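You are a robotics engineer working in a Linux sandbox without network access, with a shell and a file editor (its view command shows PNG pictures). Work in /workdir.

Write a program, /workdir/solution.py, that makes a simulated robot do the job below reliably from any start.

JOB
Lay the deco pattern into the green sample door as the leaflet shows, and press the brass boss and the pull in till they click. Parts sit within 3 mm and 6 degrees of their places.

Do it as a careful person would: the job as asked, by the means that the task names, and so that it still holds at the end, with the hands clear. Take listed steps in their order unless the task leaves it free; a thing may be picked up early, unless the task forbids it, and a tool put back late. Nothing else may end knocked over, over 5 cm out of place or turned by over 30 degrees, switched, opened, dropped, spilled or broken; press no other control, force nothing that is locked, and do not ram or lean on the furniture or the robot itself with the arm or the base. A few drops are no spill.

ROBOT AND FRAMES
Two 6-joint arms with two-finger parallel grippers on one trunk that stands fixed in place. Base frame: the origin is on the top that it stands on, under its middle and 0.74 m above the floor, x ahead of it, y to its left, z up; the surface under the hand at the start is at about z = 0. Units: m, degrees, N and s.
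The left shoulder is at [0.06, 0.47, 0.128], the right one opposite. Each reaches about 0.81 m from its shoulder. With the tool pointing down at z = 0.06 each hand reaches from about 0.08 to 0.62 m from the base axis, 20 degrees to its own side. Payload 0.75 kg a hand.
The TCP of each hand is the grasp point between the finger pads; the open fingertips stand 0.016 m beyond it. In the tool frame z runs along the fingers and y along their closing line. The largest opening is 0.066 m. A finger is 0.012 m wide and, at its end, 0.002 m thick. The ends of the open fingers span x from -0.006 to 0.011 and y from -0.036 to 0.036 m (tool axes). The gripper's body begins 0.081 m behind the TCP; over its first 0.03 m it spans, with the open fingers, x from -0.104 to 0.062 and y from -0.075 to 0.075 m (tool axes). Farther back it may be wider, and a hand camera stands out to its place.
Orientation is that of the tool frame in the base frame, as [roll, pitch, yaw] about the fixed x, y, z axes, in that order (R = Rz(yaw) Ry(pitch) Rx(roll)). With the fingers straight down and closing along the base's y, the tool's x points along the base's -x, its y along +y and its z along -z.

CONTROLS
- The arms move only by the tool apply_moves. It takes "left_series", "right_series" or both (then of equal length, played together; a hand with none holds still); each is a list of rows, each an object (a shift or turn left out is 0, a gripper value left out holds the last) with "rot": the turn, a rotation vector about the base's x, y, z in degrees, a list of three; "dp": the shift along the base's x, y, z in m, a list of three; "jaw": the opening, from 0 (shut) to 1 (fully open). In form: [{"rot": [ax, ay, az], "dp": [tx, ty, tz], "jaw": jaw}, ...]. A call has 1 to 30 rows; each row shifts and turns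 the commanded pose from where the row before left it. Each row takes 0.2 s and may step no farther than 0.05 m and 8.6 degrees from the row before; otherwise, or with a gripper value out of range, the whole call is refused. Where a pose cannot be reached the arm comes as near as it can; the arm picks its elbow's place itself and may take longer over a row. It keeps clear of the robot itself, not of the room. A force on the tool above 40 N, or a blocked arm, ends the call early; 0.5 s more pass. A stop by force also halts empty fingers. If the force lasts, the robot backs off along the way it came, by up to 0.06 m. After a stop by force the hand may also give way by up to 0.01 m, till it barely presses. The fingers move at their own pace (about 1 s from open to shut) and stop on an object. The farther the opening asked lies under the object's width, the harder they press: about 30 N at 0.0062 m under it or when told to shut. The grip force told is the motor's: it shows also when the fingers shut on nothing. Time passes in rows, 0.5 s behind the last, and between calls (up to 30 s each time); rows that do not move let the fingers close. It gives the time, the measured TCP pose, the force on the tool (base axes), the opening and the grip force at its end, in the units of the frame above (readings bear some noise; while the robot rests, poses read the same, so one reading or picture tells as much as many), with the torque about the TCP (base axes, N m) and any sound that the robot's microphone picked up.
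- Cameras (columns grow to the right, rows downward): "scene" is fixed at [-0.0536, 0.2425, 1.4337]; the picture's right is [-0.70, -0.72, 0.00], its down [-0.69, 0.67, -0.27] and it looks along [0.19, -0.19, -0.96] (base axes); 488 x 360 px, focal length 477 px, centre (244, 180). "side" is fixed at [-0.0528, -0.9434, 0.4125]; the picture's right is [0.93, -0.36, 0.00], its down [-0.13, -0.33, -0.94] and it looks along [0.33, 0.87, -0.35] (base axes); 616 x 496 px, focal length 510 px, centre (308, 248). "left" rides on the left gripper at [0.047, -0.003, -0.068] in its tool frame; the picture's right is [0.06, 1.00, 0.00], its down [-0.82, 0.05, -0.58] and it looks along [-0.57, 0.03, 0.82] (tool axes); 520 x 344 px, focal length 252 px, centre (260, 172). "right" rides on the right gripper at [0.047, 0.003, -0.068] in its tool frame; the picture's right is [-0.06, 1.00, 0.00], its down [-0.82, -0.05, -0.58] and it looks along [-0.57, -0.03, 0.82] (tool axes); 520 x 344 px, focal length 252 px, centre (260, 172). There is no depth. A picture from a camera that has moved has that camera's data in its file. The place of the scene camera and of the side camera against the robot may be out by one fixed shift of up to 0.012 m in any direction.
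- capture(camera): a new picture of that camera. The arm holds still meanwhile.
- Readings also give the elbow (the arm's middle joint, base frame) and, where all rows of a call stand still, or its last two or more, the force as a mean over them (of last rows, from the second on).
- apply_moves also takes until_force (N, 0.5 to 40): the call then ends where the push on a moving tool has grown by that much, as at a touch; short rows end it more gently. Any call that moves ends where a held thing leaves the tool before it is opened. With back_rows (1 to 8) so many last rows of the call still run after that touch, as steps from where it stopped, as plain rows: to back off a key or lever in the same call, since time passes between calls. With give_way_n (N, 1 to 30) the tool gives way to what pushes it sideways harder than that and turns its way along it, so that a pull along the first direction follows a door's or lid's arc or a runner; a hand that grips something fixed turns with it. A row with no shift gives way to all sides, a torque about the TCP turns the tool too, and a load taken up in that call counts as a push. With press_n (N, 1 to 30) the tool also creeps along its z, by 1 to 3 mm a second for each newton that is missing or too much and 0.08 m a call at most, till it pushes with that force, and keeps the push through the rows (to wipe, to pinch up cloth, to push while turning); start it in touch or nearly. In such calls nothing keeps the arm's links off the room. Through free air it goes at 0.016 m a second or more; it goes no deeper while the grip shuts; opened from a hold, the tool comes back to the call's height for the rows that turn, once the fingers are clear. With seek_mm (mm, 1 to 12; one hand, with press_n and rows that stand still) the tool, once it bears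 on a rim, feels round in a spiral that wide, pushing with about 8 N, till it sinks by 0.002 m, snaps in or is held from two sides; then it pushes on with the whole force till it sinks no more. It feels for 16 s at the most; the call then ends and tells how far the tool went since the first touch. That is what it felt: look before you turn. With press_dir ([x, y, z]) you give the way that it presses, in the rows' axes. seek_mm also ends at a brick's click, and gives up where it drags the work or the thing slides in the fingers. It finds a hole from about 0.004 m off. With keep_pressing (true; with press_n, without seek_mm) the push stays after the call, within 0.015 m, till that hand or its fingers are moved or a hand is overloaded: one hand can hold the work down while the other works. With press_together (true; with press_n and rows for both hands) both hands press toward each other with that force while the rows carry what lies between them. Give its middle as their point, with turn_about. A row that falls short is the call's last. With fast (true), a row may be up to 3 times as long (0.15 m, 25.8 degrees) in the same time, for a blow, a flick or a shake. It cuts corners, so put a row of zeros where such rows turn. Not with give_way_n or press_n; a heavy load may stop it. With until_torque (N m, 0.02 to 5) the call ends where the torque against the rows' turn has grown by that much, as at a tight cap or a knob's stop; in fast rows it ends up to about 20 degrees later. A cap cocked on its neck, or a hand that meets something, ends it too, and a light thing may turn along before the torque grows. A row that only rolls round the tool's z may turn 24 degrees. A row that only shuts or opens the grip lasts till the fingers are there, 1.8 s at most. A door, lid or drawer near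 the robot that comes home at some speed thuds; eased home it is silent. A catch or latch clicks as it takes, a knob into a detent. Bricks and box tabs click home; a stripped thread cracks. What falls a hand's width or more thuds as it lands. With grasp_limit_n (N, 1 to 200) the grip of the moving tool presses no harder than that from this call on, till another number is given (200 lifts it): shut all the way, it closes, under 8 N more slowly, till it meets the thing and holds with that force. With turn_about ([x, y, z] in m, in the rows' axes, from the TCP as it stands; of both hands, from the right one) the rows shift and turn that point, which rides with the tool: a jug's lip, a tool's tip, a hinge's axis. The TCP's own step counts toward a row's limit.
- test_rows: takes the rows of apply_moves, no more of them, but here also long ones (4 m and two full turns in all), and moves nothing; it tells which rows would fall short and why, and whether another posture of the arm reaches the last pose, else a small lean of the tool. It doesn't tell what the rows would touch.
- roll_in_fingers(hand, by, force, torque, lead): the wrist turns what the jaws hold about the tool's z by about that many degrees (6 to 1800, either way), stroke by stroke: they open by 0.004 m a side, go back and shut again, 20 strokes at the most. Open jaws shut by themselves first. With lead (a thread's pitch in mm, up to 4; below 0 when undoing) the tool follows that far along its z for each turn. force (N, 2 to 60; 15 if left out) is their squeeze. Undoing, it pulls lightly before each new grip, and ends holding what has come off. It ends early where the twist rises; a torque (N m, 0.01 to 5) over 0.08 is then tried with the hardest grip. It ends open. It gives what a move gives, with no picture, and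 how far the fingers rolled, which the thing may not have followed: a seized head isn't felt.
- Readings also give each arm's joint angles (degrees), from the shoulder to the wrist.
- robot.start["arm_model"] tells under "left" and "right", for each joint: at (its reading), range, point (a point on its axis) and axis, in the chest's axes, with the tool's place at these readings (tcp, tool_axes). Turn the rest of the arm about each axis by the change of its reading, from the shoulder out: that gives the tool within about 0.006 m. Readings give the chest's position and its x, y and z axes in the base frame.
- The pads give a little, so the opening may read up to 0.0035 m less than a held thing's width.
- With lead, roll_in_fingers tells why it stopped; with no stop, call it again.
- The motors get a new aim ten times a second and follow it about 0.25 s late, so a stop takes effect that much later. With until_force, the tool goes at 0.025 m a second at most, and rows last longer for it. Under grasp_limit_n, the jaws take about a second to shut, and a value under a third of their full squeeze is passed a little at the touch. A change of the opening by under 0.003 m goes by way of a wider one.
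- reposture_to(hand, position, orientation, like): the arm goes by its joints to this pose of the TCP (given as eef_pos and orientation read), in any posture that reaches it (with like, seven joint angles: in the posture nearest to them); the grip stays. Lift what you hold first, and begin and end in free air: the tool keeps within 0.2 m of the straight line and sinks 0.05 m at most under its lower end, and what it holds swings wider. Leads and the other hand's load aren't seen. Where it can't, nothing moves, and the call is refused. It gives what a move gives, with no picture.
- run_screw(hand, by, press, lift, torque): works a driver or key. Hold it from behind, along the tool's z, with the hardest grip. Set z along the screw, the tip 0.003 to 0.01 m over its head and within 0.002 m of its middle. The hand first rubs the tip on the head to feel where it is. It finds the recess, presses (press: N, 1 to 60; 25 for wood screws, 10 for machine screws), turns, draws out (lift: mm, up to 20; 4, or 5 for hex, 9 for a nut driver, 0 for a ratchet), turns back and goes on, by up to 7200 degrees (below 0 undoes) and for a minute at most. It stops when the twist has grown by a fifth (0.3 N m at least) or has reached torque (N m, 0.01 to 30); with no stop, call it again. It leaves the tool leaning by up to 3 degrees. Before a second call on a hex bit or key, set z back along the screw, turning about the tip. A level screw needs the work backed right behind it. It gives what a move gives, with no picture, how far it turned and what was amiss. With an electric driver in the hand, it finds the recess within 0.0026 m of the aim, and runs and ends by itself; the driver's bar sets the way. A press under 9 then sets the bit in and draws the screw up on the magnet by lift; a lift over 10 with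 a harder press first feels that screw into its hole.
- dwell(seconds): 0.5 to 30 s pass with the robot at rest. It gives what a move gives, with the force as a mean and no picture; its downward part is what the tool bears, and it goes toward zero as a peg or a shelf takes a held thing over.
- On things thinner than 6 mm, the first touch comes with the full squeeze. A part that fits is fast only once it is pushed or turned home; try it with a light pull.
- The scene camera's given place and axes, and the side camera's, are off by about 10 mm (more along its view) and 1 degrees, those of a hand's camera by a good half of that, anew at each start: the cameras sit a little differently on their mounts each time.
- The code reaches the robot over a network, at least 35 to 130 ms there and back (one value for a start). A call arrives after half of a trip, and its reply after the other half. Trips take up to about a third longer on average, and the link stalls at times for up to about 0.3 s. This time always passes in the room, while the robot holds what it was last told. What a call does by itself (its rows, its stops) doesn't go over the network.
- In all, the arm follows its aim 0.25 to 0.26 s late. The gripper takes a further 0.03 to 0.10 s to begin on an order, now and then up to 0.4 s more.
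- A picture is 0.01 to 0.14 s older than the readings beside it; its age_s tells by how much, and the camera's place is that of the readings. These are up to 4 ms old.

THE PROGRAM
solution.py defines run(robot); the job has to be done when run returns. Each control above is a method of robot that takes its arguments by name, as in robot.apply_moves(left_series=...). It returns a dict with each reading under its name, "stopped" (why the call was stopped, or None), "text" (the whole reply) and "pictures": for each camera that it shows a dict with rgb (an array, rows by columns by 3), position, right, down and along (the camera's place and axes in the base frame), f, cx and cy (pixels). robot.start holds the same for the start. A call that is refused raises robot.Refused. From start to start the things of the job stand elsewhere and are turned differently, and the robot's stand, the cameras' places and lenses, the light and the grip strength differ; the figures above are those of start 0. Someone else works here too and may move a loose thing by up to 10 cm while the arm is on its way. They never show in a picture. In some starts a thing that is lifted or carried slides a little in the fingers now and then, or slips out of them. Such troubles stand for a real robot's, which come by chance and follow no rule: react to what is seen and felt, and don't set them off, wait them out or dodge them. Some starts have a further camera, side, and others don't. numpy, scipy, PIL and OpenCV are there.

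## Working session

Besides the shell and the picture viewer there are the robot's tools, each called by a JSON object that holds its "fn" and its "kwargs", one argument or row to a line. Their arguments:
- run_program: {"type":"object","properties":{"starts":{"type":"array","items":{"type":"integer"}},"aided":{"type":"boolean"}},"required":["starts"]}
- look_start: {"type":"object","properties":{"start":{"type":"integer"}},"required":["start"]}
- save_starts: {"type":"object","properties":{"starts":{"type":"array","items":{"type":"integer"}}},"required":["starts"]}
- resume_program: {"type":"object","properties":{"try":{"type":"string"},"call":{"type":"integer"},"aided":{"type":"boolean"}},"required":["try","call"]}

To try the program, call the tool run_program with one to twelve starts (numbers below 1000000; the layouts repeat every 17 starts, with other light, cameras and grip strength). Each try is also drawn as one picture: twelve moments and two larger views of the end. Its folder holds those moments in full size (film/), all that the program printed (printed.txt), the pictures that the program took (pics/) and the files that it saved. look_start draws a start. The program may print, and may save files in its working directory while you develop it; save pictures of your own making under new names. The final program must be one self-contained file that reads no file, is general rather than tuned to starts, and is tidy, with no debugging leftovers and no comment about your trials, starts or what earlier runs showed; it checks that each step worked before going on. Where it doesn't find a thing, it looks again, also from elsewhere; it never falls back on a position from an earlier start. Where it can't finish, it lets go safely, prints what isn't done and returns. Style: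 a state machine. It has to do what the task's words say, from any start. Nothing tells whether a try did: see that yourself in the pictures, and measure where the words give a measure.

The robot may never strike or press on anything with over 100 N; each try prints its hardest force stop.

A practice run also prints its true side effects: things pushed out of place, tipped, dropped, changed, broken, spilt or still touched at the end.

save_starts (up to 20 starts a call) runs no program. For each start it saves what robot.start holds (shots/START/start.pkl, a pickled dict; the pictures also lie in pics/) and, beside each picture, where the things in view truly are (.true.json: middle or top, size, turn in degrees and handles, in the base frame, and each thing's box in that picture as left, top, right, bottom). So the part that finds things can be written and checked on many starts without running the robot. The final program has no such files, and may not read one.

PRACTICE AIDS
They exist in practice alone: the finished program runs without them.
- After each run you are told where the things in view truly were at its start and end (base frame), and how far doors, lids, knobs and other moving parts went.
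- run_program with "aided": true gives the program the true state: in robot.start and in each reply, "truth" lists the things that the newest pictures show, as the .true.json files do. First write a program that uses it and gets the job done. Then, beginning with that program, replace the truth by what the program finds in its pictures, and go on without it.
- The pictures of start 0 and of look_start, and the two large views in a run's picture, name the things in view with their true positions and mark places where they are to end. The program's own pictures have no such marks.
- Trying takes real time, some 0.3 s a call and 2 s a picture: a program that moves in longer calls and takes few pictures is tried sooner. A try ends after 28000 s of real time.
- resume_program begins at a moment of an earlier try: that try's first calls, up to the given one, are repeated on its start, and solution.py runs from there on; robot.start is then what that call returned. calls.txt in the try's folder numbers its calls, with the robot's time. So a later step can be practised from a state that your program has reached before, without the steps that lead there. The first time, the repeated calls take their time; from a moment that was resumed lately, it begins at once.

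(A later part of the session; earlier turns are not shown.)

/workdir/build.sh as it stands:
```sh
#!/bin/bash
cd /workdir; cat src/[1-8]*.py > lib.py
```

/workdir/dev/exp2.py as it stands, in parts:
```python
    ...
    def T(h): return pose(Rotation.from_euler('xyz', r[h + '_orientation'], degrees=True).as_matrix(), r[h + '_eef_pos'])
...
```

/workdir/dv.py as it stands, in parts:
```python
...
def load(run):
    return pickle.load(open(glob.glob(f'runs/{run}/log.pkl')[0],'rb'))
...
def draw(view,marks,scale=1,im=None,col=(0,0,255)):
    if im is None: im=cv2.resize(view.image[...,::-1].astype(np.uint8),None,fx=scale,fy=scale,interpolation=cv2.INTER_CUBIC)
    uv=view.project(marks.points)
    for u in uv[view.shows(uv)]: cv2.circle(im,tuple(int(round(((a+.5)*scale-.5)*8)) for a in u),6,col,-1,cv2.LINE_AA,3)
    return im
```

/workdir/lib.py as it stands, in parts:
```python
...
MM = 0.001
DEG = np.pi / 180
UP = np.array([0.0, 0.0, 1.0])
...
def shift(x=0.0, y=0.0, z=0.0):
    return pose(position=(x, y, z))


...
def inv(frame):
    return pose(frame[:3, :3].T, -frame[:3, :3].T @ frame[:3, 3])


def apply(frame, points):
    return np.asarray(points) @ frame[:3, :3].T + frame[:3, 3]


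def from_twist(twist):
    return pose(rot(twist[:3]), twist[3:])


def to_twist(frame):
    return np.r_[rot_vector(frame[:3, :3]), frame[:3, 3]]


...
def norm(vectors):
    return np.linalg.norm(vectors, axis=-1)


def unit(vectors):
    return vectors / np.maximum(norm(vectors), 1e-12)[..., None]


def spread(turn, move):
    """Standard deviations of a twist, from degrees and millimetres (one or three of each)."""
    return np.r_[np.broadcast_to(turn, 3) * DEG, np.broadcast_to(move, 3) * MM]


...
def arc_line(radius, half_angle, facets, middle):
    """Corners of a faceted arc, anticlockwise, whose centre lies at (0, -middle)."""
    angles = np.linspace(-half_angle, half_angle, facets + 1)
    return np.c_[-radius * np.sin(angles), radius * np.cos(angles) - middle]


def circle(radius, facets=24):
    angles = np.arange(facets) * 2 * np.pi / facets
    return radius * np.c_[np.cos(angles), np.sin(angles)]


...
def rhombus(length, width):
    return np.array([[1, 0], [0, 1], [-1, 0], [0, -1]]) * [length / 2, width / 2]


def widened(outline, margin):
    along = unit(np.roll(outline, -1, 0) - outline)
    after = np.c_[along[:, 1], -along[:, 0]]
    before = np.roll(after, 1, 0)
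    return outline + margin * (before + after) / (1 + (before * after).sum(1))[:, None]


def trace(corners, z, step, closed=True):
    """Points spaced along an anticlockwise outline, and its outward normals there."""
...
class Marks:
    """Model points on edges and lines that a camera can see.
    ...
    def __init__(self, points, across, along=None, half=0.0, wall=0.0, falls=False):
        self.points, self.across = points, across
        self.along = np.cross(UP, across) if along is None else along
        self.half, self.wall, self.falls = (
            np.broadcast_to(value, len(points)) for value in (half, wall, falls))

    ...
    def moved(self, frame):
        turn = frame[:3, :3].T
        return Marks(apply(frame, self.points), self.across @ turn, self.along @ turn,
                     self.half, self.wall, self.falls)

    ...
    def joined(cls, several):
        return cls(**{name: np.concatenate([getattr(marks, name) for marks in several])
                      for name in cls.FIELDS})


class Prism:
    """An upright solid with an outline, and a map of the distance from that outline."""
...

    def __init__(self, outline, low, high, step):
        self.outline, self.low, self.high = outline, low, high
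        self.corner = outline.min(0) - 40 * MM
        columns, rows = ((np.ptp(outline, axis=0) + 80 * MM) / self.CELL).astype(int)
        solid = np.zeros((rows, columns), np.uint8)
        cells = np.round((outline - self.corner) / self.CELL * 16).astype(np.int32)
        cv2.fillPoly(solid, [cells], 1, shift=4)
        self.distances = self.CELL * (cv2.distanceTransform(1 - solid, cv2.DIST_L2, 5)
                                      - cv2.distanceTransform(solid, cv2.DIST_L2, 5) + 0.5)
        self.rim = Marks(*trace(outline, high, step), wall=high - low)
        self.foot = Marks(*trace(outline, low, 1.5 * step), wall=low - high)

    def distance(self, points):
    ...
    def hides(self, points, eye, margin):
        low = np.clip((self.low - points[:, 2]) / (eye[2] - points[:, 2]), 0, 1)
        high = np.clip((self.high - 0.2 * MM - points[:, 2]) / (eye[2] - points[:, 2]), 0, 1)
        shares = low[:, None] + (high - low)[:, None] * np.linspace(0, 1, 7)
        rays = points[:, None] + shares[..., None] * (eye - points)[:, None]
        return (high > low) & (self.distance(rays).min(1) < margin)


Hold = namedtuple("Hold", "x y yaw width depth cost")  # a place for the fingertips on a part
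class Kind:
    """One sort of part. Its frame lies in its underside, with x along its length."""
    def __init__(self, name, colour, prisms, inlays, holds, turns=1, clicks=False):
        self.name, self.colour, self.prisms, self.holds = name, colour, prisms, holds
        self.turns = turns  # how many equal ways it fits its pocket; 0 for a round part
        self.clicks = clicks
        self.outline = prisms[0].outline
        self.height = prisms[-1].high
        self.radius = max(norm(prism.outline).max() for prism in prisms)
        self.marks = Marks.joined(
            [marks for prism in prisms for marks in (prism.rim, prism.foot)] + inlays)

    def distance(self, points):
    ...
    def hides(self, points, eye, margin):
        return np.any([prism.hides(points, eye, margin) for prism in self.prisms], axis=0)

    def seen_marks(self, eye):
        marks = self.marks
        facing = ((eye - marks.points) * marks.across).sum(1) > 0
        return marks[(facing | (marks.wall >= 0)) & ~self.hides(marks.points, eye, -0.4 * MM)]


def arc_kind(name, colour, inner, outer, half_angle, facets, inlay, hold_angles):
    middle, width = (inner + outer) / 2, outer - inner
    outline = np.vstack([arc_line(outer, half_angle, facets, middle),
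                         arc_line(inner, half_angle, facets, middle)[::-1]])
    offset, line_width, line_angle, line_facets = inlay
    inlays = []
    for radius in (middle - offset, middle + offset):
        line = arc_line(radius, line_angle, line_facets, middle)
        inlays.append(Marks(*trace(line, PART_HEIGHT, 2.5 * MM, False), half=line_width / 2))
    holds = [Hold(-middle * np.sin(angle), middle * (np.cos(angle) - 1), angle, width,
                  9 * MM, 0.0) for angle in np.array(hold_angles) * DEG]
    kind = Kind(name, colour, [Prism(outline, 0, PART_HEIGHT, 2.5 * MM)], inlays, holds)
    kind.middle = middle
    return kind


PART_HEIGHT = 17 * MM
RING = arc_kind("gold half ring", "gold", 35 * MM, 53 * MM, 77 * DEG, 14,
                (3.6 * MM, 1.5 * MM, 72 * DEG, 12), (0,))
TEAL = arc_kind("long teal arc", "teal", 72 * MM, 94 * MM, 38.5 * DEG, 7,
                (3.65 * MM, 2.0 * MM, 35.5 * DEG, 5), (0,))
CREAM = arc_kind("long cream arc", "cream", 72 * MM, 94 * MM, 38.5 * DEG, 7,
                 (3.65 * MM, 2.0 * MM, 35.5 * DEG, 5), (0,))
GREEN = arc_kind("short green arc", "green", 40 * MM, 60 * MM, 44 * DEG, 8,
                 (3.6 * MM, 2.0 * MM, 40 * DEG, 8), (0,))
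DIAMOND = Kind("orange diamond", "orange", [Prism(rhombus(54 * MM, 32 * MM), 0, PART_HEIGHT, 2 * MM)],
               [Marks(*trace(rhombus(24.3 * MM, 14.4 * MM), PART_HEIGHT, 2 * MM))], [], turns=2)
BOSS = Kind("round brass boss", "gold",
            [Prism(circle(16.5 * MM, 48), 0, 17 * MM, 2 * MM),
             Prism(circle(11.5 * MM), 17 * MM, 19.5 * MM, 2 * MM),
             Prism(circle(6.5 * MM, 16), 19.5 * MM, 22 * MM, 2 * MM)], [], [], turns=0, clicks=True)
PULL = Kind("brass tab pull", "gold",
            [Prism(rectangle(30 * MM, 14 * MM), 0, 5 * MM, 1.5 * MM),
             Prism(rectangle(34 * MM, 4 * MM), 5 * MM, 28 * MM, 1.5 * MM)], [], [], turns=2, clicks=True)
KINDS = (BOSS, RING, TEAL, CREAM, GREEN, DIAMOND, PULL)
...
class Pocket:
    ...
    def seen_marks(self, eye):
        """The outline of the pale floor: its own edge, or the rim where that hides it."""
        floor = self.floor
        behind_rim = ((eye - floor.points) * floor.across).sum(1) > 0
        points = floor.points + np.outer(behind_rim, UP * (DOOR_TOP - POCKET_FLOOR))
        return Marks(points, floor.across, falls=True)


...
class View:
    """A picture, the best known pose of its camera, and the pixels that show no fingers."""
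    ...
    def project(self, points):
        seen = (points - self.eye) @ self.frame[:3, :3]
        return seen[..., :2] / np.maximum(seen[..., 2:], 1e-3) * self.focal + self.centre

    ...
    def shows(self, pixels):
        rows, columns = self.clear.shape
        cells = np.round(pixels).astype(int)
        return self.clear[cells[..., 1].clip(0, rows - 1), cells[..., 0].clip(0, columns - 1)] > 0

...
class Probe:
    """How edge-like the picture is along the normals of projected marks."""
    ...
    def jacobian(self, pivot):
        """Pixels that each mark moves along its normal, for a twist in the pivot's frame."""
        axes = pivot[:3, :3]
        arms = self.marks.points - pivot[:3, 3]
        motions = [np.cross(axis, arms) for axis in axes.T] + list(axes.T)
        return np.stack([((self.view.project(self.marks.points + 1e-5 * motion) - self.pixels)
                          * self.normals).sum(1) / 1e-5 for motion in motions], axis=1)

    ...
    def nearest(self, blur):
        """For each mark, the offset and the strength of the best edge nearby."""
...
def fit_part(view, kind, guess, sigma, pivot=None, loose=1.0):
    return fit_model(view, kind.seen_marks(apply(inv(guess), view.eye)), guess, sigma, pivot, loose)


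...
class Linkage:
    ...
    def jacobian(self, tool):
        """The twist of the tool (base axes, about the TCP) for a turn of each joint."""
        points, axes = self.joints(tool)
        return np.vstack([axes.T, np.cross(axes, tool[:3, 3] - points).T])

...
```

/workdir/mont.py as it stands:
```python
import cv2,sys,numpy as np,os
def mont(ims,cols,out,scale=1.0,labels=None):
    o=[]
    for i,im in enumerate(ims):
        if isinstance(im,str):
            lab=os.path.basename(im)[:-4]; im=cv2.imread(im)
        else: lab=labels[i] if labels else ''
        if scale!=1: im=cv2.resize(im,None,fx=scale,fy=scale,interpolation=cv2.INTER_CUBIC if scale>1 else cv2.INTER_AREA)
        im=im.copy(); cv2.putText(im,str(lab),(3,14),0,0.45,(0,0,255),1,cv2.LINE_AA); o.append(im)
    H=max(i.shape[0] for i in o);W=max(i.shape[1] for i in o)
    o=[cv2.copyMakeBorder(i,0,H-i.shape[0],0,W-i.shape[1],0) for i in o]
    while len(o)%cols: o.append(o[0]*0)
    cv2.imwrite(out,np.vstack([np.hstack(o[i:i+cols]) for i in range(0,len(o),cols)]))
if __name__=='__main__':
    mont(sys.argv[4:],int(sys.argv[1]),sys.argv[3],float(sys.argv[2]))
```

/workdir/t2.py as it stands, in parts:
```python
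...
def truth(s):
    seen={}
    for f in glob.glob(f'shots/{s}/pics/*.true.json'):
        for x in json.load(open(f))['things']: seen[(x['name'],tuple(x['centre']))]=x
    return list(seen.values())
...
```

View /workdir/v/a.png

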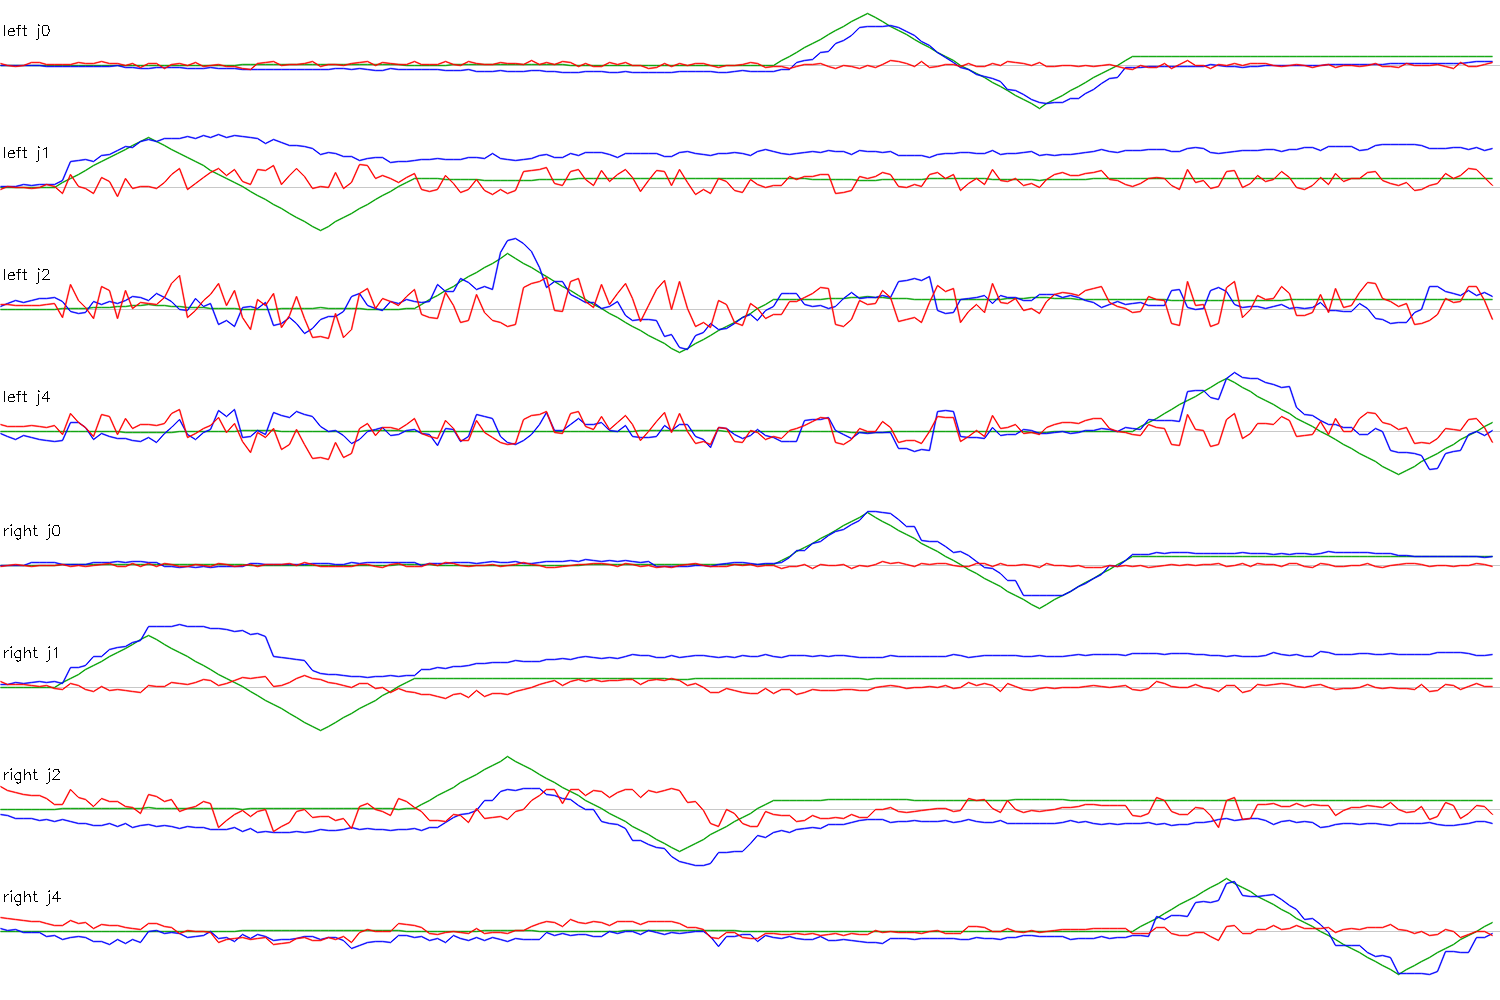

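```bash
cd /workdir && grep -n -B7 -A3 'left the tool' runs/007_start0/notes.txt | cut -c1-200| awk '{$1=$1};1'; grep -h '^held\|^hover\|=====' runs/007_start0/notes.txt | cut -c1-120| awk '{$1=$1};1' | head -30; python - <<'E'
from dv import *
st,log=load('007_start0')
for i in range(112,121):
    l=log[i];r=l['r']
    if l['name']=='capture': print(i+1,l['tag'],[(t['centre'],t['yaw']) for t in r['truth'] if 'green arc' in t['name']][:2])
    else: print(i+1,l['tag'],len(l['kw']['left_series']),r['clock'],r['left_eef_pos'],r['left_grip_width'],r['left_grasp_force'])
ims=[l['r']['pictures']['left']['rgb'][...,::-1] for l in log[112:121] if l['name']=='capture']
mont(ims,2,'v/a.png',.9)
from t2 import truth
print({t['name']:t['size'] for t in truth(0)})
E
```

```text
44-after [-0.41 -1.63 -1.98 -1.27 1.46 0.64] 0.55 0.72 [([0.251, -0.016, 0.029], -3.0)] [250. -7.]
45-===== left short green arc (far left)
46-found 0.77
47-down [ 0.14 -0.06 -0.09 2.12 -1.36 0.07]
48-down2 [ 0.23 -0.1 0.12 -0.52 -0.64 0.64] seen [-0.28 0.22 0.87 -0.98 -0.32 -0.59] 0.72
49-shut 0.0192 30.2
50-held [-0.26 0.45 0.67 -1.24 -0.43 -0.35] 0.16 63 [0.49 0.85 0.64 0.36 0.21 0.77]
51: ! 119 apply_moves stopped in row 1 (left hand): the held thing left the tool; the commanded pose is now the measured one ['stopped in row 1 (left hand): the held thing left the tool; the command
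52-hover [ 1.29 -0.57 -108.86 138.86 -88.74 45.54] held [-0.25 0.5 0.45 -2.13 -0.53 -0.23] 0.2 0.85 23 F [ 1.2 -1.6 1. ] 0.0
53-low [-1.06 -2.11 -1.35 5.85 1.46 5.57] held [-0.28 0.46 0.3 -3.6 -0.96 0.15] 0.43 0.42 152 F [-2.6 5.1 -0.4] 0.0
54-servo [ 0.39 0.29 -0.95 0.01 2.23 4.89] held [-0.23 0.59 -1.11 -1.08 -0.92 0.35] 0.37 0.41 166 F [ 1.4 -3.3 0.5] 0.0
===== left gold half ring (left)
held [ 0.15 0.14 0.35 -1.93 -1.14 0.38] 0.1 56 [0.5 0.91 0.92 0.59 0.31 0.73]
hover [ 1.63 0.82 -1.36 -2.21 -7.39 31.29] held [ 0.18 0.13 -0.37 -2.82 -1.82 0.23] 0.28 0.82 273 F [ 0.8 -4.1 0.9]
===== left long cream arc (left)
held [-0.97 -0.58 0.02 -0.4 0.76 3.06] 0.57 124 [0.47 0.4 0.39 0.65 0.13 0.43]
hover [-2.4 0.54 0.37 2.57 -7.35 40.02] held [-1.3 0.16 0.38 -0.86 0.56 3.47] 0.7 0.67 322 F [ 0.7 -1.3 1.1] 0
===== left short green arc (far left)
held [-0.26 0.45 0.67 -1.24 -0.43 -0.35] 0.16 63 [0.49 0.85 0.64 0.36 0.21 0.77]
hover [ 1.29 -0.57 -108.86 138.86 -88.74 45.54] held [-0.25 0.5 0.45 -2.13 -0.53 -0.23] 0.2 0.85 23 F [ 1.2 -
===== left orange diamond (left)
held [-1.06 -0.8 0.89 -0.11 -0.26 0.8 ] 0.84 78 [0.47 0.6 0.3 0.22 0.12 0.35]
hover [-0.39 1.5 0.47 2.2 1.34 35.85] held [-1.2 -0.84 1.07 0.2 -0.46 1.02] 0.76 0.37 314 F [-0.2 -1.7 1.2]
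===== right gold half ring (right)
held [-0.34 -0.16 -1.99 2.59 0.65 2.9 ] 0.83 116 [0.41 0.31 0.33 0.13 0.09 0.27]
hover [-1.12 -2.31 0.13 -4.98 -2.66 48.96] held [-0.21 -0.1 -2.07 2.53 0.68 3.1 ] 0.84 0.55 327 F [-0.2 0.3 2.2]
===== right short green arc (far right)
held [ 0.01 -1.04 -0.15 1.17 0.41 -0.75] 0.82 115 [0.42 0.39 0.19 0.13 0.07 0.28]
hover [ 1.57 1.21 0.26 1.31 -0.13 38.12] held [-0.04 -1.1 0.02 0.9 0.39 -0.58] 0.8 0.85 143 F [-0.3 0.1 1.9] 0
===== right orange diamond (right)
held [ 0.71 0. -0.53 0.46 0.42 2.06] 0.87 80 [0.44 0.47 0.23 0.16 0.1 0.24]
hover [ 1.21 0.68 0.01 -1.34 -0.11 36.52] held [ 1.43 -0.76 -0.79 0.36 0.42 1.72] 0.84 0.82 249 F [0.9 0.3 1.9] 0.0
113 down short green arc 3 125.6 [0.2997, 0.1961, 0.0227] 0.066 0.0
114 down short green arc [([0.298, 0.187, 0.009], 29.0), ([0.201, 0.312, 0.009], -152.0)]
115 down short green arc 1 127.2 [0.2991, 0.1958, 0.0223] 0.0192 30.2
116 shut short green arc [([0.297, 0.187, 0.009], 26.0), ([0.201, 0.312, 0.009], -152.0)]
117 shut short green arc 4 128.8 [0.2974, 0.1986, 0.0836] 0.0 21.8
118 lifted short green arc [([0.287, 0.211, 0.016], 30.0), ([0.201, 0.312, 0.009], -152.0)]
119 lifted short green arc 18 129.8 [0.299, 0.197, 0.0859] 0.0 22.0
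120 hover short green arc [([0.287, 0.211, 0.016], 30.0), ([0.201, 0.312, 0.009], -152.0)]
121 hover short green arc 15 133.6 [0.3219, 0.0411, 0.0451] 0.0 21.4
{'gold half ring': [0.103, 0.045, 0.017], 'long teal arc': [0.117, 0.037, 0.017], 'long cream arc': [0.117, 0.037, 0.017], 'short green arc': [0.083, 0.031, 0.017], 'orange diamond': [0.032, 0.054, 0.017], 'round brass boss': [0.033, 0.033, 0.022], 'brass tab pull': [0.034, 0.014, 0.029], 'sample door': [0.34, 0.25, 0.019], 'leaflet': [0.42, 0.193, 0.265]}
```

View /workdir/v/a.png

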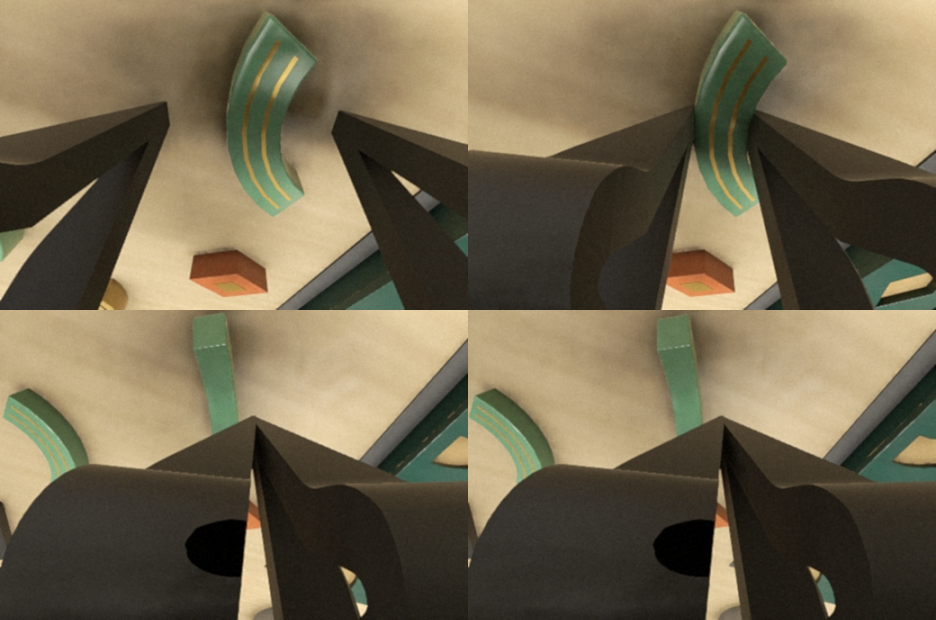

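```bash
cd /workdir && sed -n 6,13p runs/007_start0/notes.txt | cut -c1-200| awk '{$1=$1};1'; python - <<'E'
from dv import *
st,log=load('007_start0')
ims=[]
for i in range(16,30):
    l=log[i];r=l['r']
    if l['name']=='capture': print(i+1,l['tag'],[(t['centre'],t['yaw']) for t in r['truth'] if 'ring' in t['name']][:1]);ims.append(r['pictures']['left']['rgb'][...,::-1])
    else: print(i+1,l['tag'],len(l['kw']['left_series']),r['clock'],r['left_eef_pos'],r['left_grip_width'],r['left_grasp_force'],r.get('heard'))
mont(ims[:6],3,'v/a.png',.8)
E
```

```text
found 0.73
down [-0.08 -0.2 -0.09 -1.45 0.17 -0.15]
down2 [ 0.13 -0.03 0.03 -1.09 -1.03 1.01] seen [ 0.15 0.08 -0.37 -2.57 -0.59 0.32] 0.12
shut 0.0 22.3
held [ 0.15 0.14 0.35 -1.93 -1.14 0.38] 0.1 56 [0.5 0.91 0.92 0.59 0.31 0.73]
hover [ 1.63 0.82 -1.36 -2.21 -7.39 31.29] held [ 0.18 0.13 -0.37 -2.82 -1.82 0.23] 0.28 0.82 273 F [ 0.8 -4.1 0.9] 0.0
low [ 1.78 0.51 0.99 -1.64 1.12 -3.93] held [ 0.39 -0.03 0.3 -1.54 -4.05 -0.26] 0.4 0.8 174 F [ 2.5 -8.5 -0.6] 0.0
servo [-0.05 0.08 0.74 1.12 0.75 8.76] held [ 0.31 0.09 1.06 -0.93 -3.06 0.23] 0.22 0.8 208 F [ 1.9 -5.4 -0.8] 0.0
17 cal 1 33.4 [0.3447, -0.0195, 0.0864] 0.066 0.1 None
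18 cal [([0.094, 0.189, 0.009], 156.0)]
19 find gold half ring 12 36.6 [0.0834, 0.183, 0.1128] 0.066 0.1 None
20 find gold half ring [([0.094, 0.189, 0.009], 156.0)]
21 near gold half ring 22 42.0 [0.1033, 0.1742, 0.0564] 0.066 0.1 None
22 near gold half ring [([0.081, 0.245, 0.009], 149.0)]
23 near gold half ring 5 43.8 [0.1042, 0.1738, 0.0233] 0.066 0.0 None
24 down gold half ring [([0.081, 0.245, 0.009], 149.0)]
25 down gold half ring 3 45.2 [0.1047, 0.1744, 0.0223] 0.066 0.0 None
26 down gold half ring [([0.081, 0.245, 0.009], 149.0)]
27 down gold half ring 1 47.1 [0.1056, 0.1749, 0.022] 0.0 22.3 None
28 shut gold half ring [([0.081, 0.245, 0.009], 149.0)]
29 shut gold half ring 4 48.7 [0.1057, 0.1777, 0.0814] 0.0 22.1 None
30 lifted gold half ring [([0.081, 0.245, 0.009], 149.0)]
```

View /workdir/v/a.png

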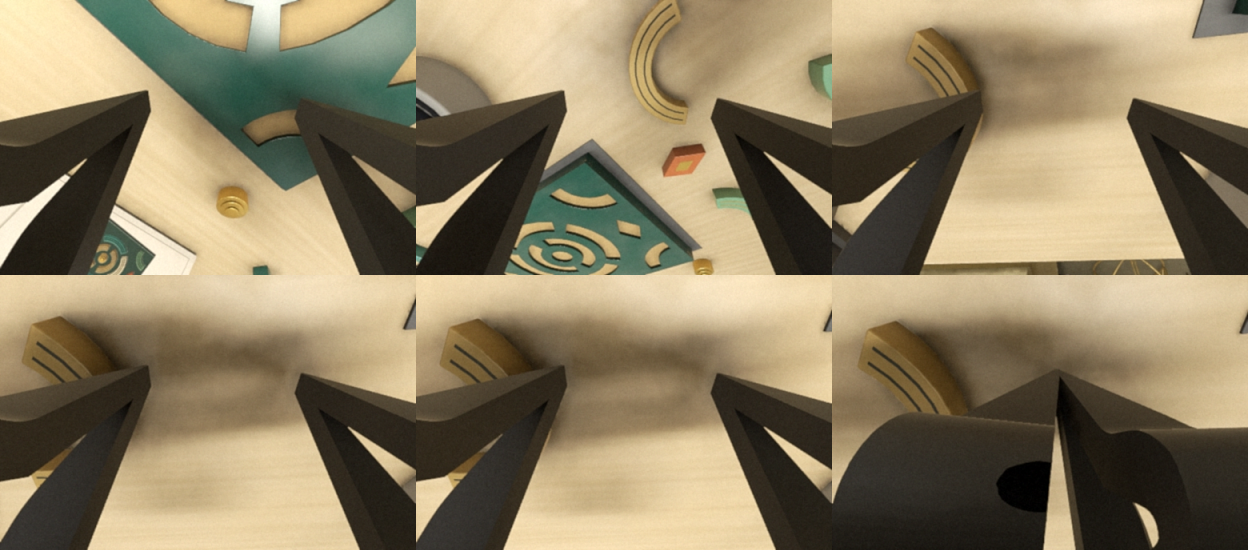

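```bash
cd /workdir && cat > t11.py <<'E'
import os,sys,pickle,numpy as np
os.environ['OMP_NUM_THREADS']='1'
out=[];doors=[]
for s in (4,0):
    os.makedirs(f'/tmp/rep_start{s}',exist_ok=True);os.chdir(f'/tmp/rep_start{s}')
    st,log=pickle.load(open(f'/workdir/runs/007_start{s}/log.pkl','rb'))
    G={};exec(open(f'/workdir/runs/007_start{s}/solution.py').read(),G);G['Logged'].save=lambda s:0
    class Rep:
        start=st;Refused=Exception;i=0
        def __getattr__(self,n):
            def f(**kw):
                l=log[Rep.i];Rep.i+=1;assert l['name']==n;return l['r']
            return f
    fp=G['fit_part'];sd=G['see_door']
    def hook(v,k,*a,**kw):
        f=fp(v,k,*a,**kw)
        if f.quality>.5: out.append((s,Rep.i-1,log[Rep.i-1]['tag'],k.name,v.frame,v.clear,f.frame))
        return f
    def hook2(H,v,D,seated,near):
        f=sd(H,v,D,seated,near);doors.append((s,Rep.i-1,v.frame,v.clear,f.frame,{p.name:x for p,x in seated.items()}));return f
    G['fit_part']=hook;G['see_door']=hook2;G['run'](Rep())
pickle.dump((out,doors),open('/tmp/views.pkl','wb'));print(len(out))
E
time python t11.py
python - <<'E'
s=open('/workdir/src/20_shapes.py').read()
i=s.index('def arc_kind');j=s.index('PART_HEIGHT = ')
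s=s[:i]+'''def inlay_marks(line, width):
    """A thin line on a part's top, and its two square ends."""
    marks = [Marks(*trace(line, PART_HEIGHT, 2.5 * MM, False), half=width / 2)]
    for end, before in ((line[0], line[1]), (line[-1], line[-2])):
        out = np.r_[unit(end - before), 0.0]
        points = np.r_[end, PART_HEIGHT] + np.outer(np.linspace(-0.2, 0.2, 5), width * np.cross(UP, out))
        marks.append(Marks(points, np.tile(out, (5, 1))))
    return marks


def arc_kind(name, colour, inner, outer, half_angle, facets, inlay, hold_angles):
    middle, width = (inner + outer) / 2, outer - inner
    outline = np.vstack([arc_line(outer, half_angle, facets, middle),
                         arc_line(inner, half_angle, facets, middle)[::-1]])
    offset, line_width, line_angle, line_facets = inlay
    inlays = []
    for radius in (middle - offset, middle + offset):
        inlays += inlay_marks(arc_line(radius, line_angle, line_facets, middle), line_width)
    holds = [Hold(-middle * np.sin(angle), middle * (np.cos(angle) - 1), angle, width,
                  9 * MM, 0.0) for angle in np.array(hold_angles) * DEG]
    kind = Kind(name, colour, [Prism(outline, 0, PART_HEIGHT, 2.5 * MM)], inlays, holds)
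    kind.middle = middle
    return kind


'''+s[j:]
open('/workdir/src/20_shapes.py','w').write(s)
E
cd /workdir; ./build.sh; cat > t12.py <<'E'
from dv import *
from lib import *
np.set_printoptions(suppress=True,linewidth=200,precision=2)
NAME={k.name:k for k in KINDS}
out,doors=pickle.load(open('/tmp/views.pkl','rb'));logs={s:load(f'007_start{s}')[1] for s in(4,0)}
def view(s,i,frame,clear):
    l=logs[s][i];v=View(l['r']['pictures'][l['kw']['camera']],frame);v.clear=clear;return v
if __name__=='__main__':
  res=0.0001;ims=[]
  for ks in((RING,),(TEAL,CREAM),(GREEN,)):
    k=ks[0]
    for tags in(('near','down','find'),('lifted','hover','low ')):
      for s,i,tag,n,fr,cl,F in out:
        if NAME[n] not in ks or not tag.startswith(tags) or tag.startswith('find'):continue
        v=view(s,i,fr,cl);f=fit_part(v,k,F,spread([.5,.5,1],[1,1,1]));m0=k.seen_marks(apply(inv(f.frame),v.eye));m=m0.moved(f.frame);p=Probe(v,m,6);o,st=p.nearest(5)
        sc=((v.project(m.points+1e-4*m.across)-p.pixels)*p.normals).sum(1)/0.1;mm=o/sc
        q=m0.points[:,:2]+[0,k.middle];end=abs((unit(q)*m0.across[:,:2]).sum(1))<.5;near=m0.points[:,0]*apply(inv(f.frame),v.eye)[0]>0;inner=norm(q)<k.middle
        g=lambda c:np.median(mm[c&(st>.3)]) if (c&(st>.3)).sum()>1 else np.nan
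        print(s,tag[:16].ljust(16),'inl near',np.array([g(end&near&(m0.wall==0)&c) for c in(inner,~inner)]),'far',np.array([g(end&~near&(m0.wall==0)&c) for c in(inner,~inner)]),'rim',np.array([g(end&c&(m0.wall>0)) for c in(near,~near)]),'foot',np.array([g(end&near&(m0.wall<0))]),'sides',np.array([g(~end&c&(m0.wall>0)) for c in(inner,~inner)]),'lines',np.array([g(~end&c&(m0.half>0)) for c in(inner,~inner)]))
        if tag.startswith('lifted') and len(ims)<8:
            c=v.project(apply(f.frame,m0.points[end&near&(m0.wall==0)].mean(0))).astype(int);c[1]=max(c[1],40);ims.append(draw(v,m,4)[(c[1]-40)*4:(c[1]+50)*4,(c[0]-45)*4:(c[0]+45)*4])
  mont(ims,4,'v/a.png')
E
python t12.py | awk '{$1=$1};1' | grep -v '^. \(hover\|low\)' | cut -c1-150
```

```text
285
4 near gold half r inl near [ 0.21 -0.13] far [0.46 0.87] rim [-0.63 0.03] foot [nan] sides [-0.29 -0.52] lines [ 0.13 -0.01]
4 down gold half r inl near [0.2 0.18] far [-0.56 0.07] rim [-0.09 0.46] foot [nan] sides [-0.12 -0.39] lines [ 0.07 -0.02]
4 near gold half r inl near [ 0.12 -0.06] far [0.2 0.74] rim [ 0.02 -0.01] foot [nan] sides [-0.27 -0.63] lines [ 0.1 -0.07]
4 down gold half r inl near [0.04 0.01] far [0.77 1.01] rim [-0.14 0.29] foot [nan] sides [-0.12 -0.31] lines [ 0.09 -0.06]
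0 near gold half r inl near [0.18 nan] far [0.51 0.99] rim [-0.22 -0. ] foot [nan] sides [-0.11 -0.5 ] lines [ 0.07 -0.08]
0 down gold half r inl near [0.5 0.23] far [ 0.8 -0.78] rim [ 0.22 -0.07] foot [nan] sides [ 0.02 -0.36] lines [ 0.04 -0.03]
4 lifted gold half inl near [0.2 0.01] far [nan nan] rim [-0.1 nan] foot [nan] sides [-0.21 -0.18] lines [0.03 0.01]
4 lifted gold half inl near [0.07 0.02] far [nan nan] rim [-0.13 nan] foot [nan] sides [-0.05 -0.02] lines [ 0.03 -0.01]
0 lifted gold half inl near [-0. nan] far [nan nan] rim [-0.43 nan] foot [nan] sides [-0.21 -0.09] lines [0.02 0. ]
4 near long cream inl near [-0.01 0.24] far [-0.36 0.37] rim [-0.1 1.66] foot [-0.72] sides [ 0.09 -0.18] lines [0.19 0.05]
4 down long cream inl near [-0.11 0.07] far [1.39 0.89] rim [0.12 0.32] foot [-0.66] sides [ 0.06 -0.24] lines [0.21 0. ]
4 near long teal a inl near [0.16 1.01] far [1.88 2.22] rim [-0.02 0.01] foot [-0.12] sides [ 0.09 -0.14] lines [0.25 0.09]
4 down long teal a inl near [0.57 1.27] far [1.88 2.12] rim [0.01 0.04] foot [nan] sides [ 0.13 -0.2 ] lines [0.17 0.03]
0 near long cream inl near [nan nan] far [1.15 1.84] rim [1.37 0. ] foot [nan] sides [ 0.11 -0.05] lines [0.27 0.14]
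0 down long cream inl near [-0.76 nan] far [1.16 0.99] rim [0.15 0.06] foot [nan] sides [ 0.07 -0.08] lines [0.21 0.11]
4 lifted long crea inl near [0.61 0.14] far [ nan 0.74] rim [ 0.09 -0.1 ] foot [-0.01] sides [-0.48 -0.14] lines [0.14 0.02]
4 lifted long teal inl near [0.64 1.27] far [ nan -1.01] rim [0.01 0.26] foot [nan] sides [-0.05 -0.19] lines [0.15 0.01]
0 lifted long crea inl near [0.65 nan] far [nan nan] rim [0.02 nan] foot [nan] sides [-0.72 -0.32] lines [ 0.03 -0. ]
4 near short green inl near [0.12 0.61] far [0.48 1.03] rim [-0.16 -0.13] foot [-0.9] sides [-0.42 -0.25] lines [ 0.08 -0.03]
4 down short green inl near [-0.32 0.07] far [0.95 1.41] rim [0.07 0.05] foot [-0.08] sides [-0.21 -0.4 ] lines [ 0.05 -0.01]
4 near short green inl near [0.6 1.22] far [0.07 0.6 ] rim [-0.01 -0.18] foot [nan] sides [-0.68 -0.3 ] lines [ 0.07 -0.01]
4 down short green inl near [0.71 0.6 ] far [0.58 0.97] rim [ 0. -0.03] foot [nan] sides [-0.57 -0.14] lines [0.05 0.05]
0 near short green inl near [-0.1 0.12] far [3.01 3.92] rim [-0.84 2.13] foot [nan] sides [-0.39 -0.21] lines [ 0.06 -0.06]
0 down short green inl near [-0.92 -0.74] far [2.84 1.13] rim [-0.57 2.17] foot [nan] sides [-0.1 -0.03] lines [-0.02 0.05]
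0 near short green inl near [-0.04 0.45] far [0.36 0.91] rim [ 0.04 -0.06] foot [nan] sides [-0.13 -0.07] lines [ 0.06 -0.02]
0 down short green inl near [-0.04 0.46] far [0.69 1.15] rim [0.02 0.03] foot [nan] sides [-0.15 -0.04] lines [ 0.02 -0.1 ]
4 lifted short gre inl near [-0.3 0.12] far [-3. 1.65] rim [0.02 0.35] foot [-1.13] sides [-0.32 -0.23] lines [0.08 0.01]
4 lifted short gre inl near [-0.1 0.25] far [-1.97 2.36] rim [0.09 1.32] foot [nan] sides [-0.21 -0.13] lines [-0.02 0.07]
0 lifted short gre inl near [1.09 nan] far [-0.52 1.23] rim [0.49 0.06] foot [nan] sides [-0.15 -0.17] lines [-0.02 0.06]
real	0m40.980s
user	1m14.020s
sys	0m0.561s
```

View /workdir/v/a.png

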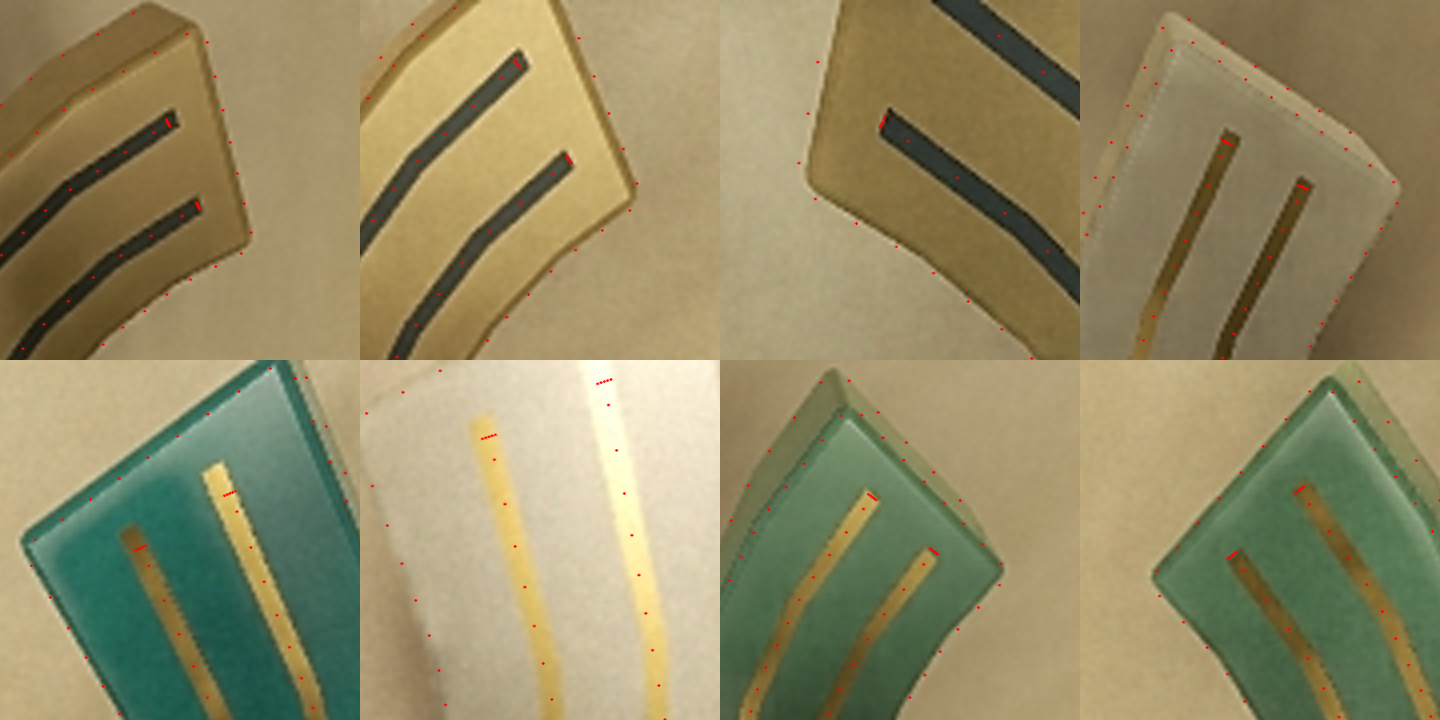

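```bash
cd /workdir && python - <<'E'
s=open('/workdir/src/20_shapes.py').read()
s=s.replace('''    def __init__(self, outline, low, high, step):
''','''    def __init__(self, outline, low, high, step, bevel=0.0):
''')
s=s.replace('''        self.rim = Marks(*trace(outline, high, step), wall=high - low)
        self.foot = Marks(*trace(outline, low, 1.5 * step), wall=low - high)
''','''        self.rim = Marks(*trace(widened(outline, -bevel), high, step), wall=high - low)
        self.shoulder = Marks(*trace(outline, high - bevel, step), wall=high - low)
        self.foot = Marks(*trace(outline, low + bevel, 1.5 * step), wall=low - high)
        self.bevel = bevel

    def seen_marks(self, eye):
        """The top's rim; on the far side the bevel's lower edge instead, where that shows."""
        def facing(marks, slope=0.0):
            return ((eye - marks.points) * (marks.across + slope * UP)).sum(1) > 0

        rim, shoulder = self.rim, self.shoulder
        return Marks.joined([rim[facing(rim) | ~facing(rim, 1.0)],
                             shoulder[facing(shoulder, 1.0) & ~facing(shoulder)],
                             self.foot[facing(self.foot)]])
''')
s=s.replace('''        self.marks = Marks.joined(
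            [marks for prism in prisms for marks in (prism.rim, prism.foot)] + inlays)
''','''        self.lines = inlays
''')
s=s.replace('''        marks = self.marks
        facing = ((eye - marks.points) * marks.across).sum(1) > 0
        return marks[(facing | (marks.wall >= 0)) & ~self.hides(marks.points, eye, -0.4 * MM)]
''','''        marks = Marks.joined([prism.seen_marks(eye) for prism in self.prisms] + self.lines)
        return marks[~self.hides(marks.points, eye, -0.6 * MM)]
''')
s=s.replace("def arc_kind(name, colour, inner, outer, half_angle, facets, inlay, hold_angles):","def arc_kind(name, colour, inner, outer, half_angle, facets, inlay, hold_angles, bevel=1.0 * MM):")
s=s.replace("offset, line_width, line_angle, line_facets = inlay","offset, line_width, short, line_facets = inlay").replace("arc_line(radius, line_angle, line_facets","arc_line(radius, half_angle - short / radius, line_facets")
s=s.replace("PART_HEIGHT, 2.5 * MM)], inlays","PART_HEIGHT, 2.5 * MM, bevel)], inlays")
s=s.replace("72 * DEG, 12)","3 * MM, 12)").replace("35.5 * DEG, 5)","3 * MM, 5)").replace("40 * DEG, 8)","3 * MM, 8)")
open('/workdir/src/20_shapes.py','w').write(s)
E
./build.sh; cat > t13.py <<'E'
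import os;os.environ['OMP_NUM_THREADS']='1'
from t12 import *
import lib
def settle(v,k,F):
    m=k.seen_marks(apply(inv(F),v.eye));sg=spread([.7,.7,2],[2,2,1.5]);F0=F
    for blur in(3,2,1.5,1,1):
        mm=m.moved(F);mm=mm[v.shows(v.project(mm.points))];p=Probe(v,mm,4);J=p.jacobian(F);o,st=p.nearest(blur);w=st/p.noise**2/(1+(o/p.noise/blur)**2)/4
        F=F@from_twist(np.linalg.solve(J.T@(w[:,None]*J)+np.diag(sg**-2.),J.T@(w*o)-to_twist(inv(F0)@F)/sg**2))
    o,st=p.nearest(.6);return st.mean()
def search(name,build,x,steps,names):
    data=[(view(s,i,fr,cl),F) for s,i,tag,n,fr,cl,F in out if n in names and tag.startswith(('near','down','lifted','hover','low ','left','pullview'))]
    sc=lambda x:np.mean([settle(v,k,F) for k in [build(x)] for v,F in data])
    best=sc(x);print(name,len(data),round(best,3))
    for rep in range(2):
        for j,d in enumerate(steps):
            for sg in(1,-1):
                while True:
                    y=list(x);y[j]+=sg*d;s=sc(y)
                    if s<=best+2e-4:break
                    x,best=y,s
        print('  ',np.round(x,2),round(best,3),flush=True)
    return x,sc
if __name__=='__main__':
  arc=lambda x:arc_kind('','',x[0]*MM,x[1]*MM,x[2]*DEG,x[3],(x[4]*MM,x[5]*MM,x[6]*MM,x[7]),(),x[8]*MM)
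  for nm,x,names in(('ring',[35,53,77,14,3.6,1.5,3,12,1],[RING.name]),('long',[72,94,38.5,7,3.65,2,3,5,1],[TEAL.name,CREAM.name]),('green',[40,60,44,8,3.6,2,3,8,1],[GREEN.name])):
    x,sc=search(nm,arc,x,[.2,.2,.25,1,.08,.3,.25,1,.2],names)
    print('  inlay facets',[(n,round(sc(x[:7]+[n]+x[8:]),3)) for n in range(x[7]-2,x[7]+4)]);print('  facets',[(n,round(sc(x[:3]+[n]+x[4:]),3)) for n in range(x[3]-2,x[3]+3)])
E
time python t13.py | sed 's/np.float[0-9]*//g'
```

```text
ring 18 0.724
   [34.8  53.2  77.   14.    3.52  1.5   3.   13.    1.4 ] 0.824
   [34.8  53.2  77.   14.    3.52  1.5   3.   13.    1.4 ] 0.824
  inlay facets [(11, (0.765)), (12, (0.772)), (13, (0.824)), (14, (0.782)), (15, (0.79)), (16, (0.788))]
  facets [(12, (0.808)), (13, (0.812)), (14, (0.824)), (15, (0.812)), (16, (0.826))]
long 18 0.569
   [72.   94.2  38.75  7.    3.57  1.4   3.5   7.    0.6 ] 0.73
   [72.   94.2  38.75  7.    3.57  1.4   3.5   7.    0.6 ] 0.73
  inlay facets [(5, (0.613)), (6, (0.659)), (7, (0.73)), (8, (0.68)), (9, (0.685)), (10, (0.685))]
  facets [(5, (0.666)), (6, (0.699)), (7, (0.73)), (8, (0.704)), (9, (0.703))]
green 20 0.654
   [39.6  60.2  44.5   8.    3.6   1.7   3.25 10.    1.  ] 0.726
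   [39.6  60.2  44.5   8.    3.6   1.7   3.25 10.    1.  ] 0.726
  inlay facets [(8, (0.717)), (9, (0.72)), (10, (0.726)), (11, (0.723)), (12, (0.724)), (13, (0.719))]
  facets [(6, (0.684)), (7, (0.705)), (8, (0.726)), (9, (0.716)), (10, (0.721))]
real	0m40.449s
user	0m39.996s
sys	0m0.424s
```

```bash
cd /workdir && cat > t14.py <<'E'
from t13 import *
def arc(x):
    k=arc_kind('','',x[0]*MM,x[1]*MM,x[2]*DEG,x[3],(x[4]*MM,x[5]*MM,x[6]*MM,x[7]),(),x[8]*MM)
    k.lines=[m.moved(shift(z=x[9]*MM)) for m in k.lines];return k
for nm,x,names in(('ring',[35,53,77,13,3.6,1.5,3,13,1.2,.2],[RING.name]),('ring',[35,53,77,14,3.6,1.5,3,13,1.2,.2],[RING.name]),('long',[72,94,38.5,7,3.6,1.5,3,7,1.2,.2],[TEAL.name,CREAM.name]),('green',[40,60,44,8,3.6,1.5,3,7,1.2,.2],[GREEN.name])):
    x,sc=search(nm,arc,x,[.15,.15,.15,1,.05,.2,.15,1,.2,.15],names)
dia=lambda x:Kind('','',[Prism(rhombus(x[0]*MM,x[1]*MM),0,17*MM,2*MM,x[2]*MM)],[Marks(*trace(rhombus(x[3]*MM,x[4]*MM),(17+x[5])*MM,1.5*MM))],[])
search('dia',dia,[54,32,1,24.3,14.4,.2],[.3,.2,.2,.3,.2,.15],[DIAMOND.name])
boss=lambda x:Kind('','',[Prism(circle(x[0]*MM,48),0,x[1]*MM,2*MM,x[2]*MM),Prism(circle(x[3]*MM),x[1]*MM,x[4]*MM,2*MM,x[5]*MM),Prism(circle(x[6]*MM,16),x[4]*MM,22*MM,2*MM,x[7]*MM)],[],[])
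search('boss',boss,[16.5,17,.6,11.5,19.5,.6,6.5,.6],[.15,.25,.2,.15,.25,.2,.15,.2],[BOSS.name])
E
time python t14.py | sed 's/np.float[0-9]*//g'; python - <<'E'
from t12 import *
ims=[]
for s,i,tag,n,fr,cl,F in out:
    if n==PULL.name and tag.startswith(('pullview','near','down','lifted','hover','left')):
        v=view(s,i,fr,cl);c=v.project(apply(F,[0,0,.014])).astype(int);c[1]=max(c[1],55)
        ims.append(draw(v,PULL.seen_marks(apply(inv(F),v.eye)).moved(F),3)[(c[1]-55)*3:(c[1]+60)*3,(c[0]-45)*3:(c[0]+45)*3])
mont(ims[:10],5,'v/a.png')
E
```

```text
ring 18 0.733
   [34.7 53.  77.  14.   3.5  1.7  3.  13.   1.4 -0.1] 0.816
   [34.7  53.   77.   14.    3.5   1.7   2.85 13.    1.4  -0.1 ] 0.817
ring 18 0.746
   [34.7 53.  77.  14.   3.5  1.7  3.  13.   1.4 -0.1] 0.816
   [34.7  53.   77.   14.    3.5   1.7   2.85 13.    1.4  -0.1 ] 0.817
long 18 0.657
   [71.55 94.15 38.8   7.    3.55  1.5   3.3   7.    1.    0.2 ] 0.72
   [71.55 94.15 38.8   7.    3.55  1.5   3.6   7.    1.    0.35] 0.729
green 20 0.653
   [39.4  60.   44.    8.    3.55  1.5   3.15  7.    1.2   0.5 ] 0.734
   [39.4  60.   44.    8.    3.55  1.5   3.15  7.    1.    0.5 ] 0.737
dia 23 0.576
   [55.2 32.6  0.  23.7 14.2  0.2] 0.764
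   [55.2 32.2  0.  23.7 14.2  0.2] 0.77
boss 6 0.528
   [16.65 17.    0.6  11.35 19.75  1.    6.5   0.6 ] 0.573
   [16.65 16.5   0.6  11.35 19.75  1.4   6.5   0.6 ] 0.596
real	1m1.601s
user	1m1.158s
sys	0m0.404s
```

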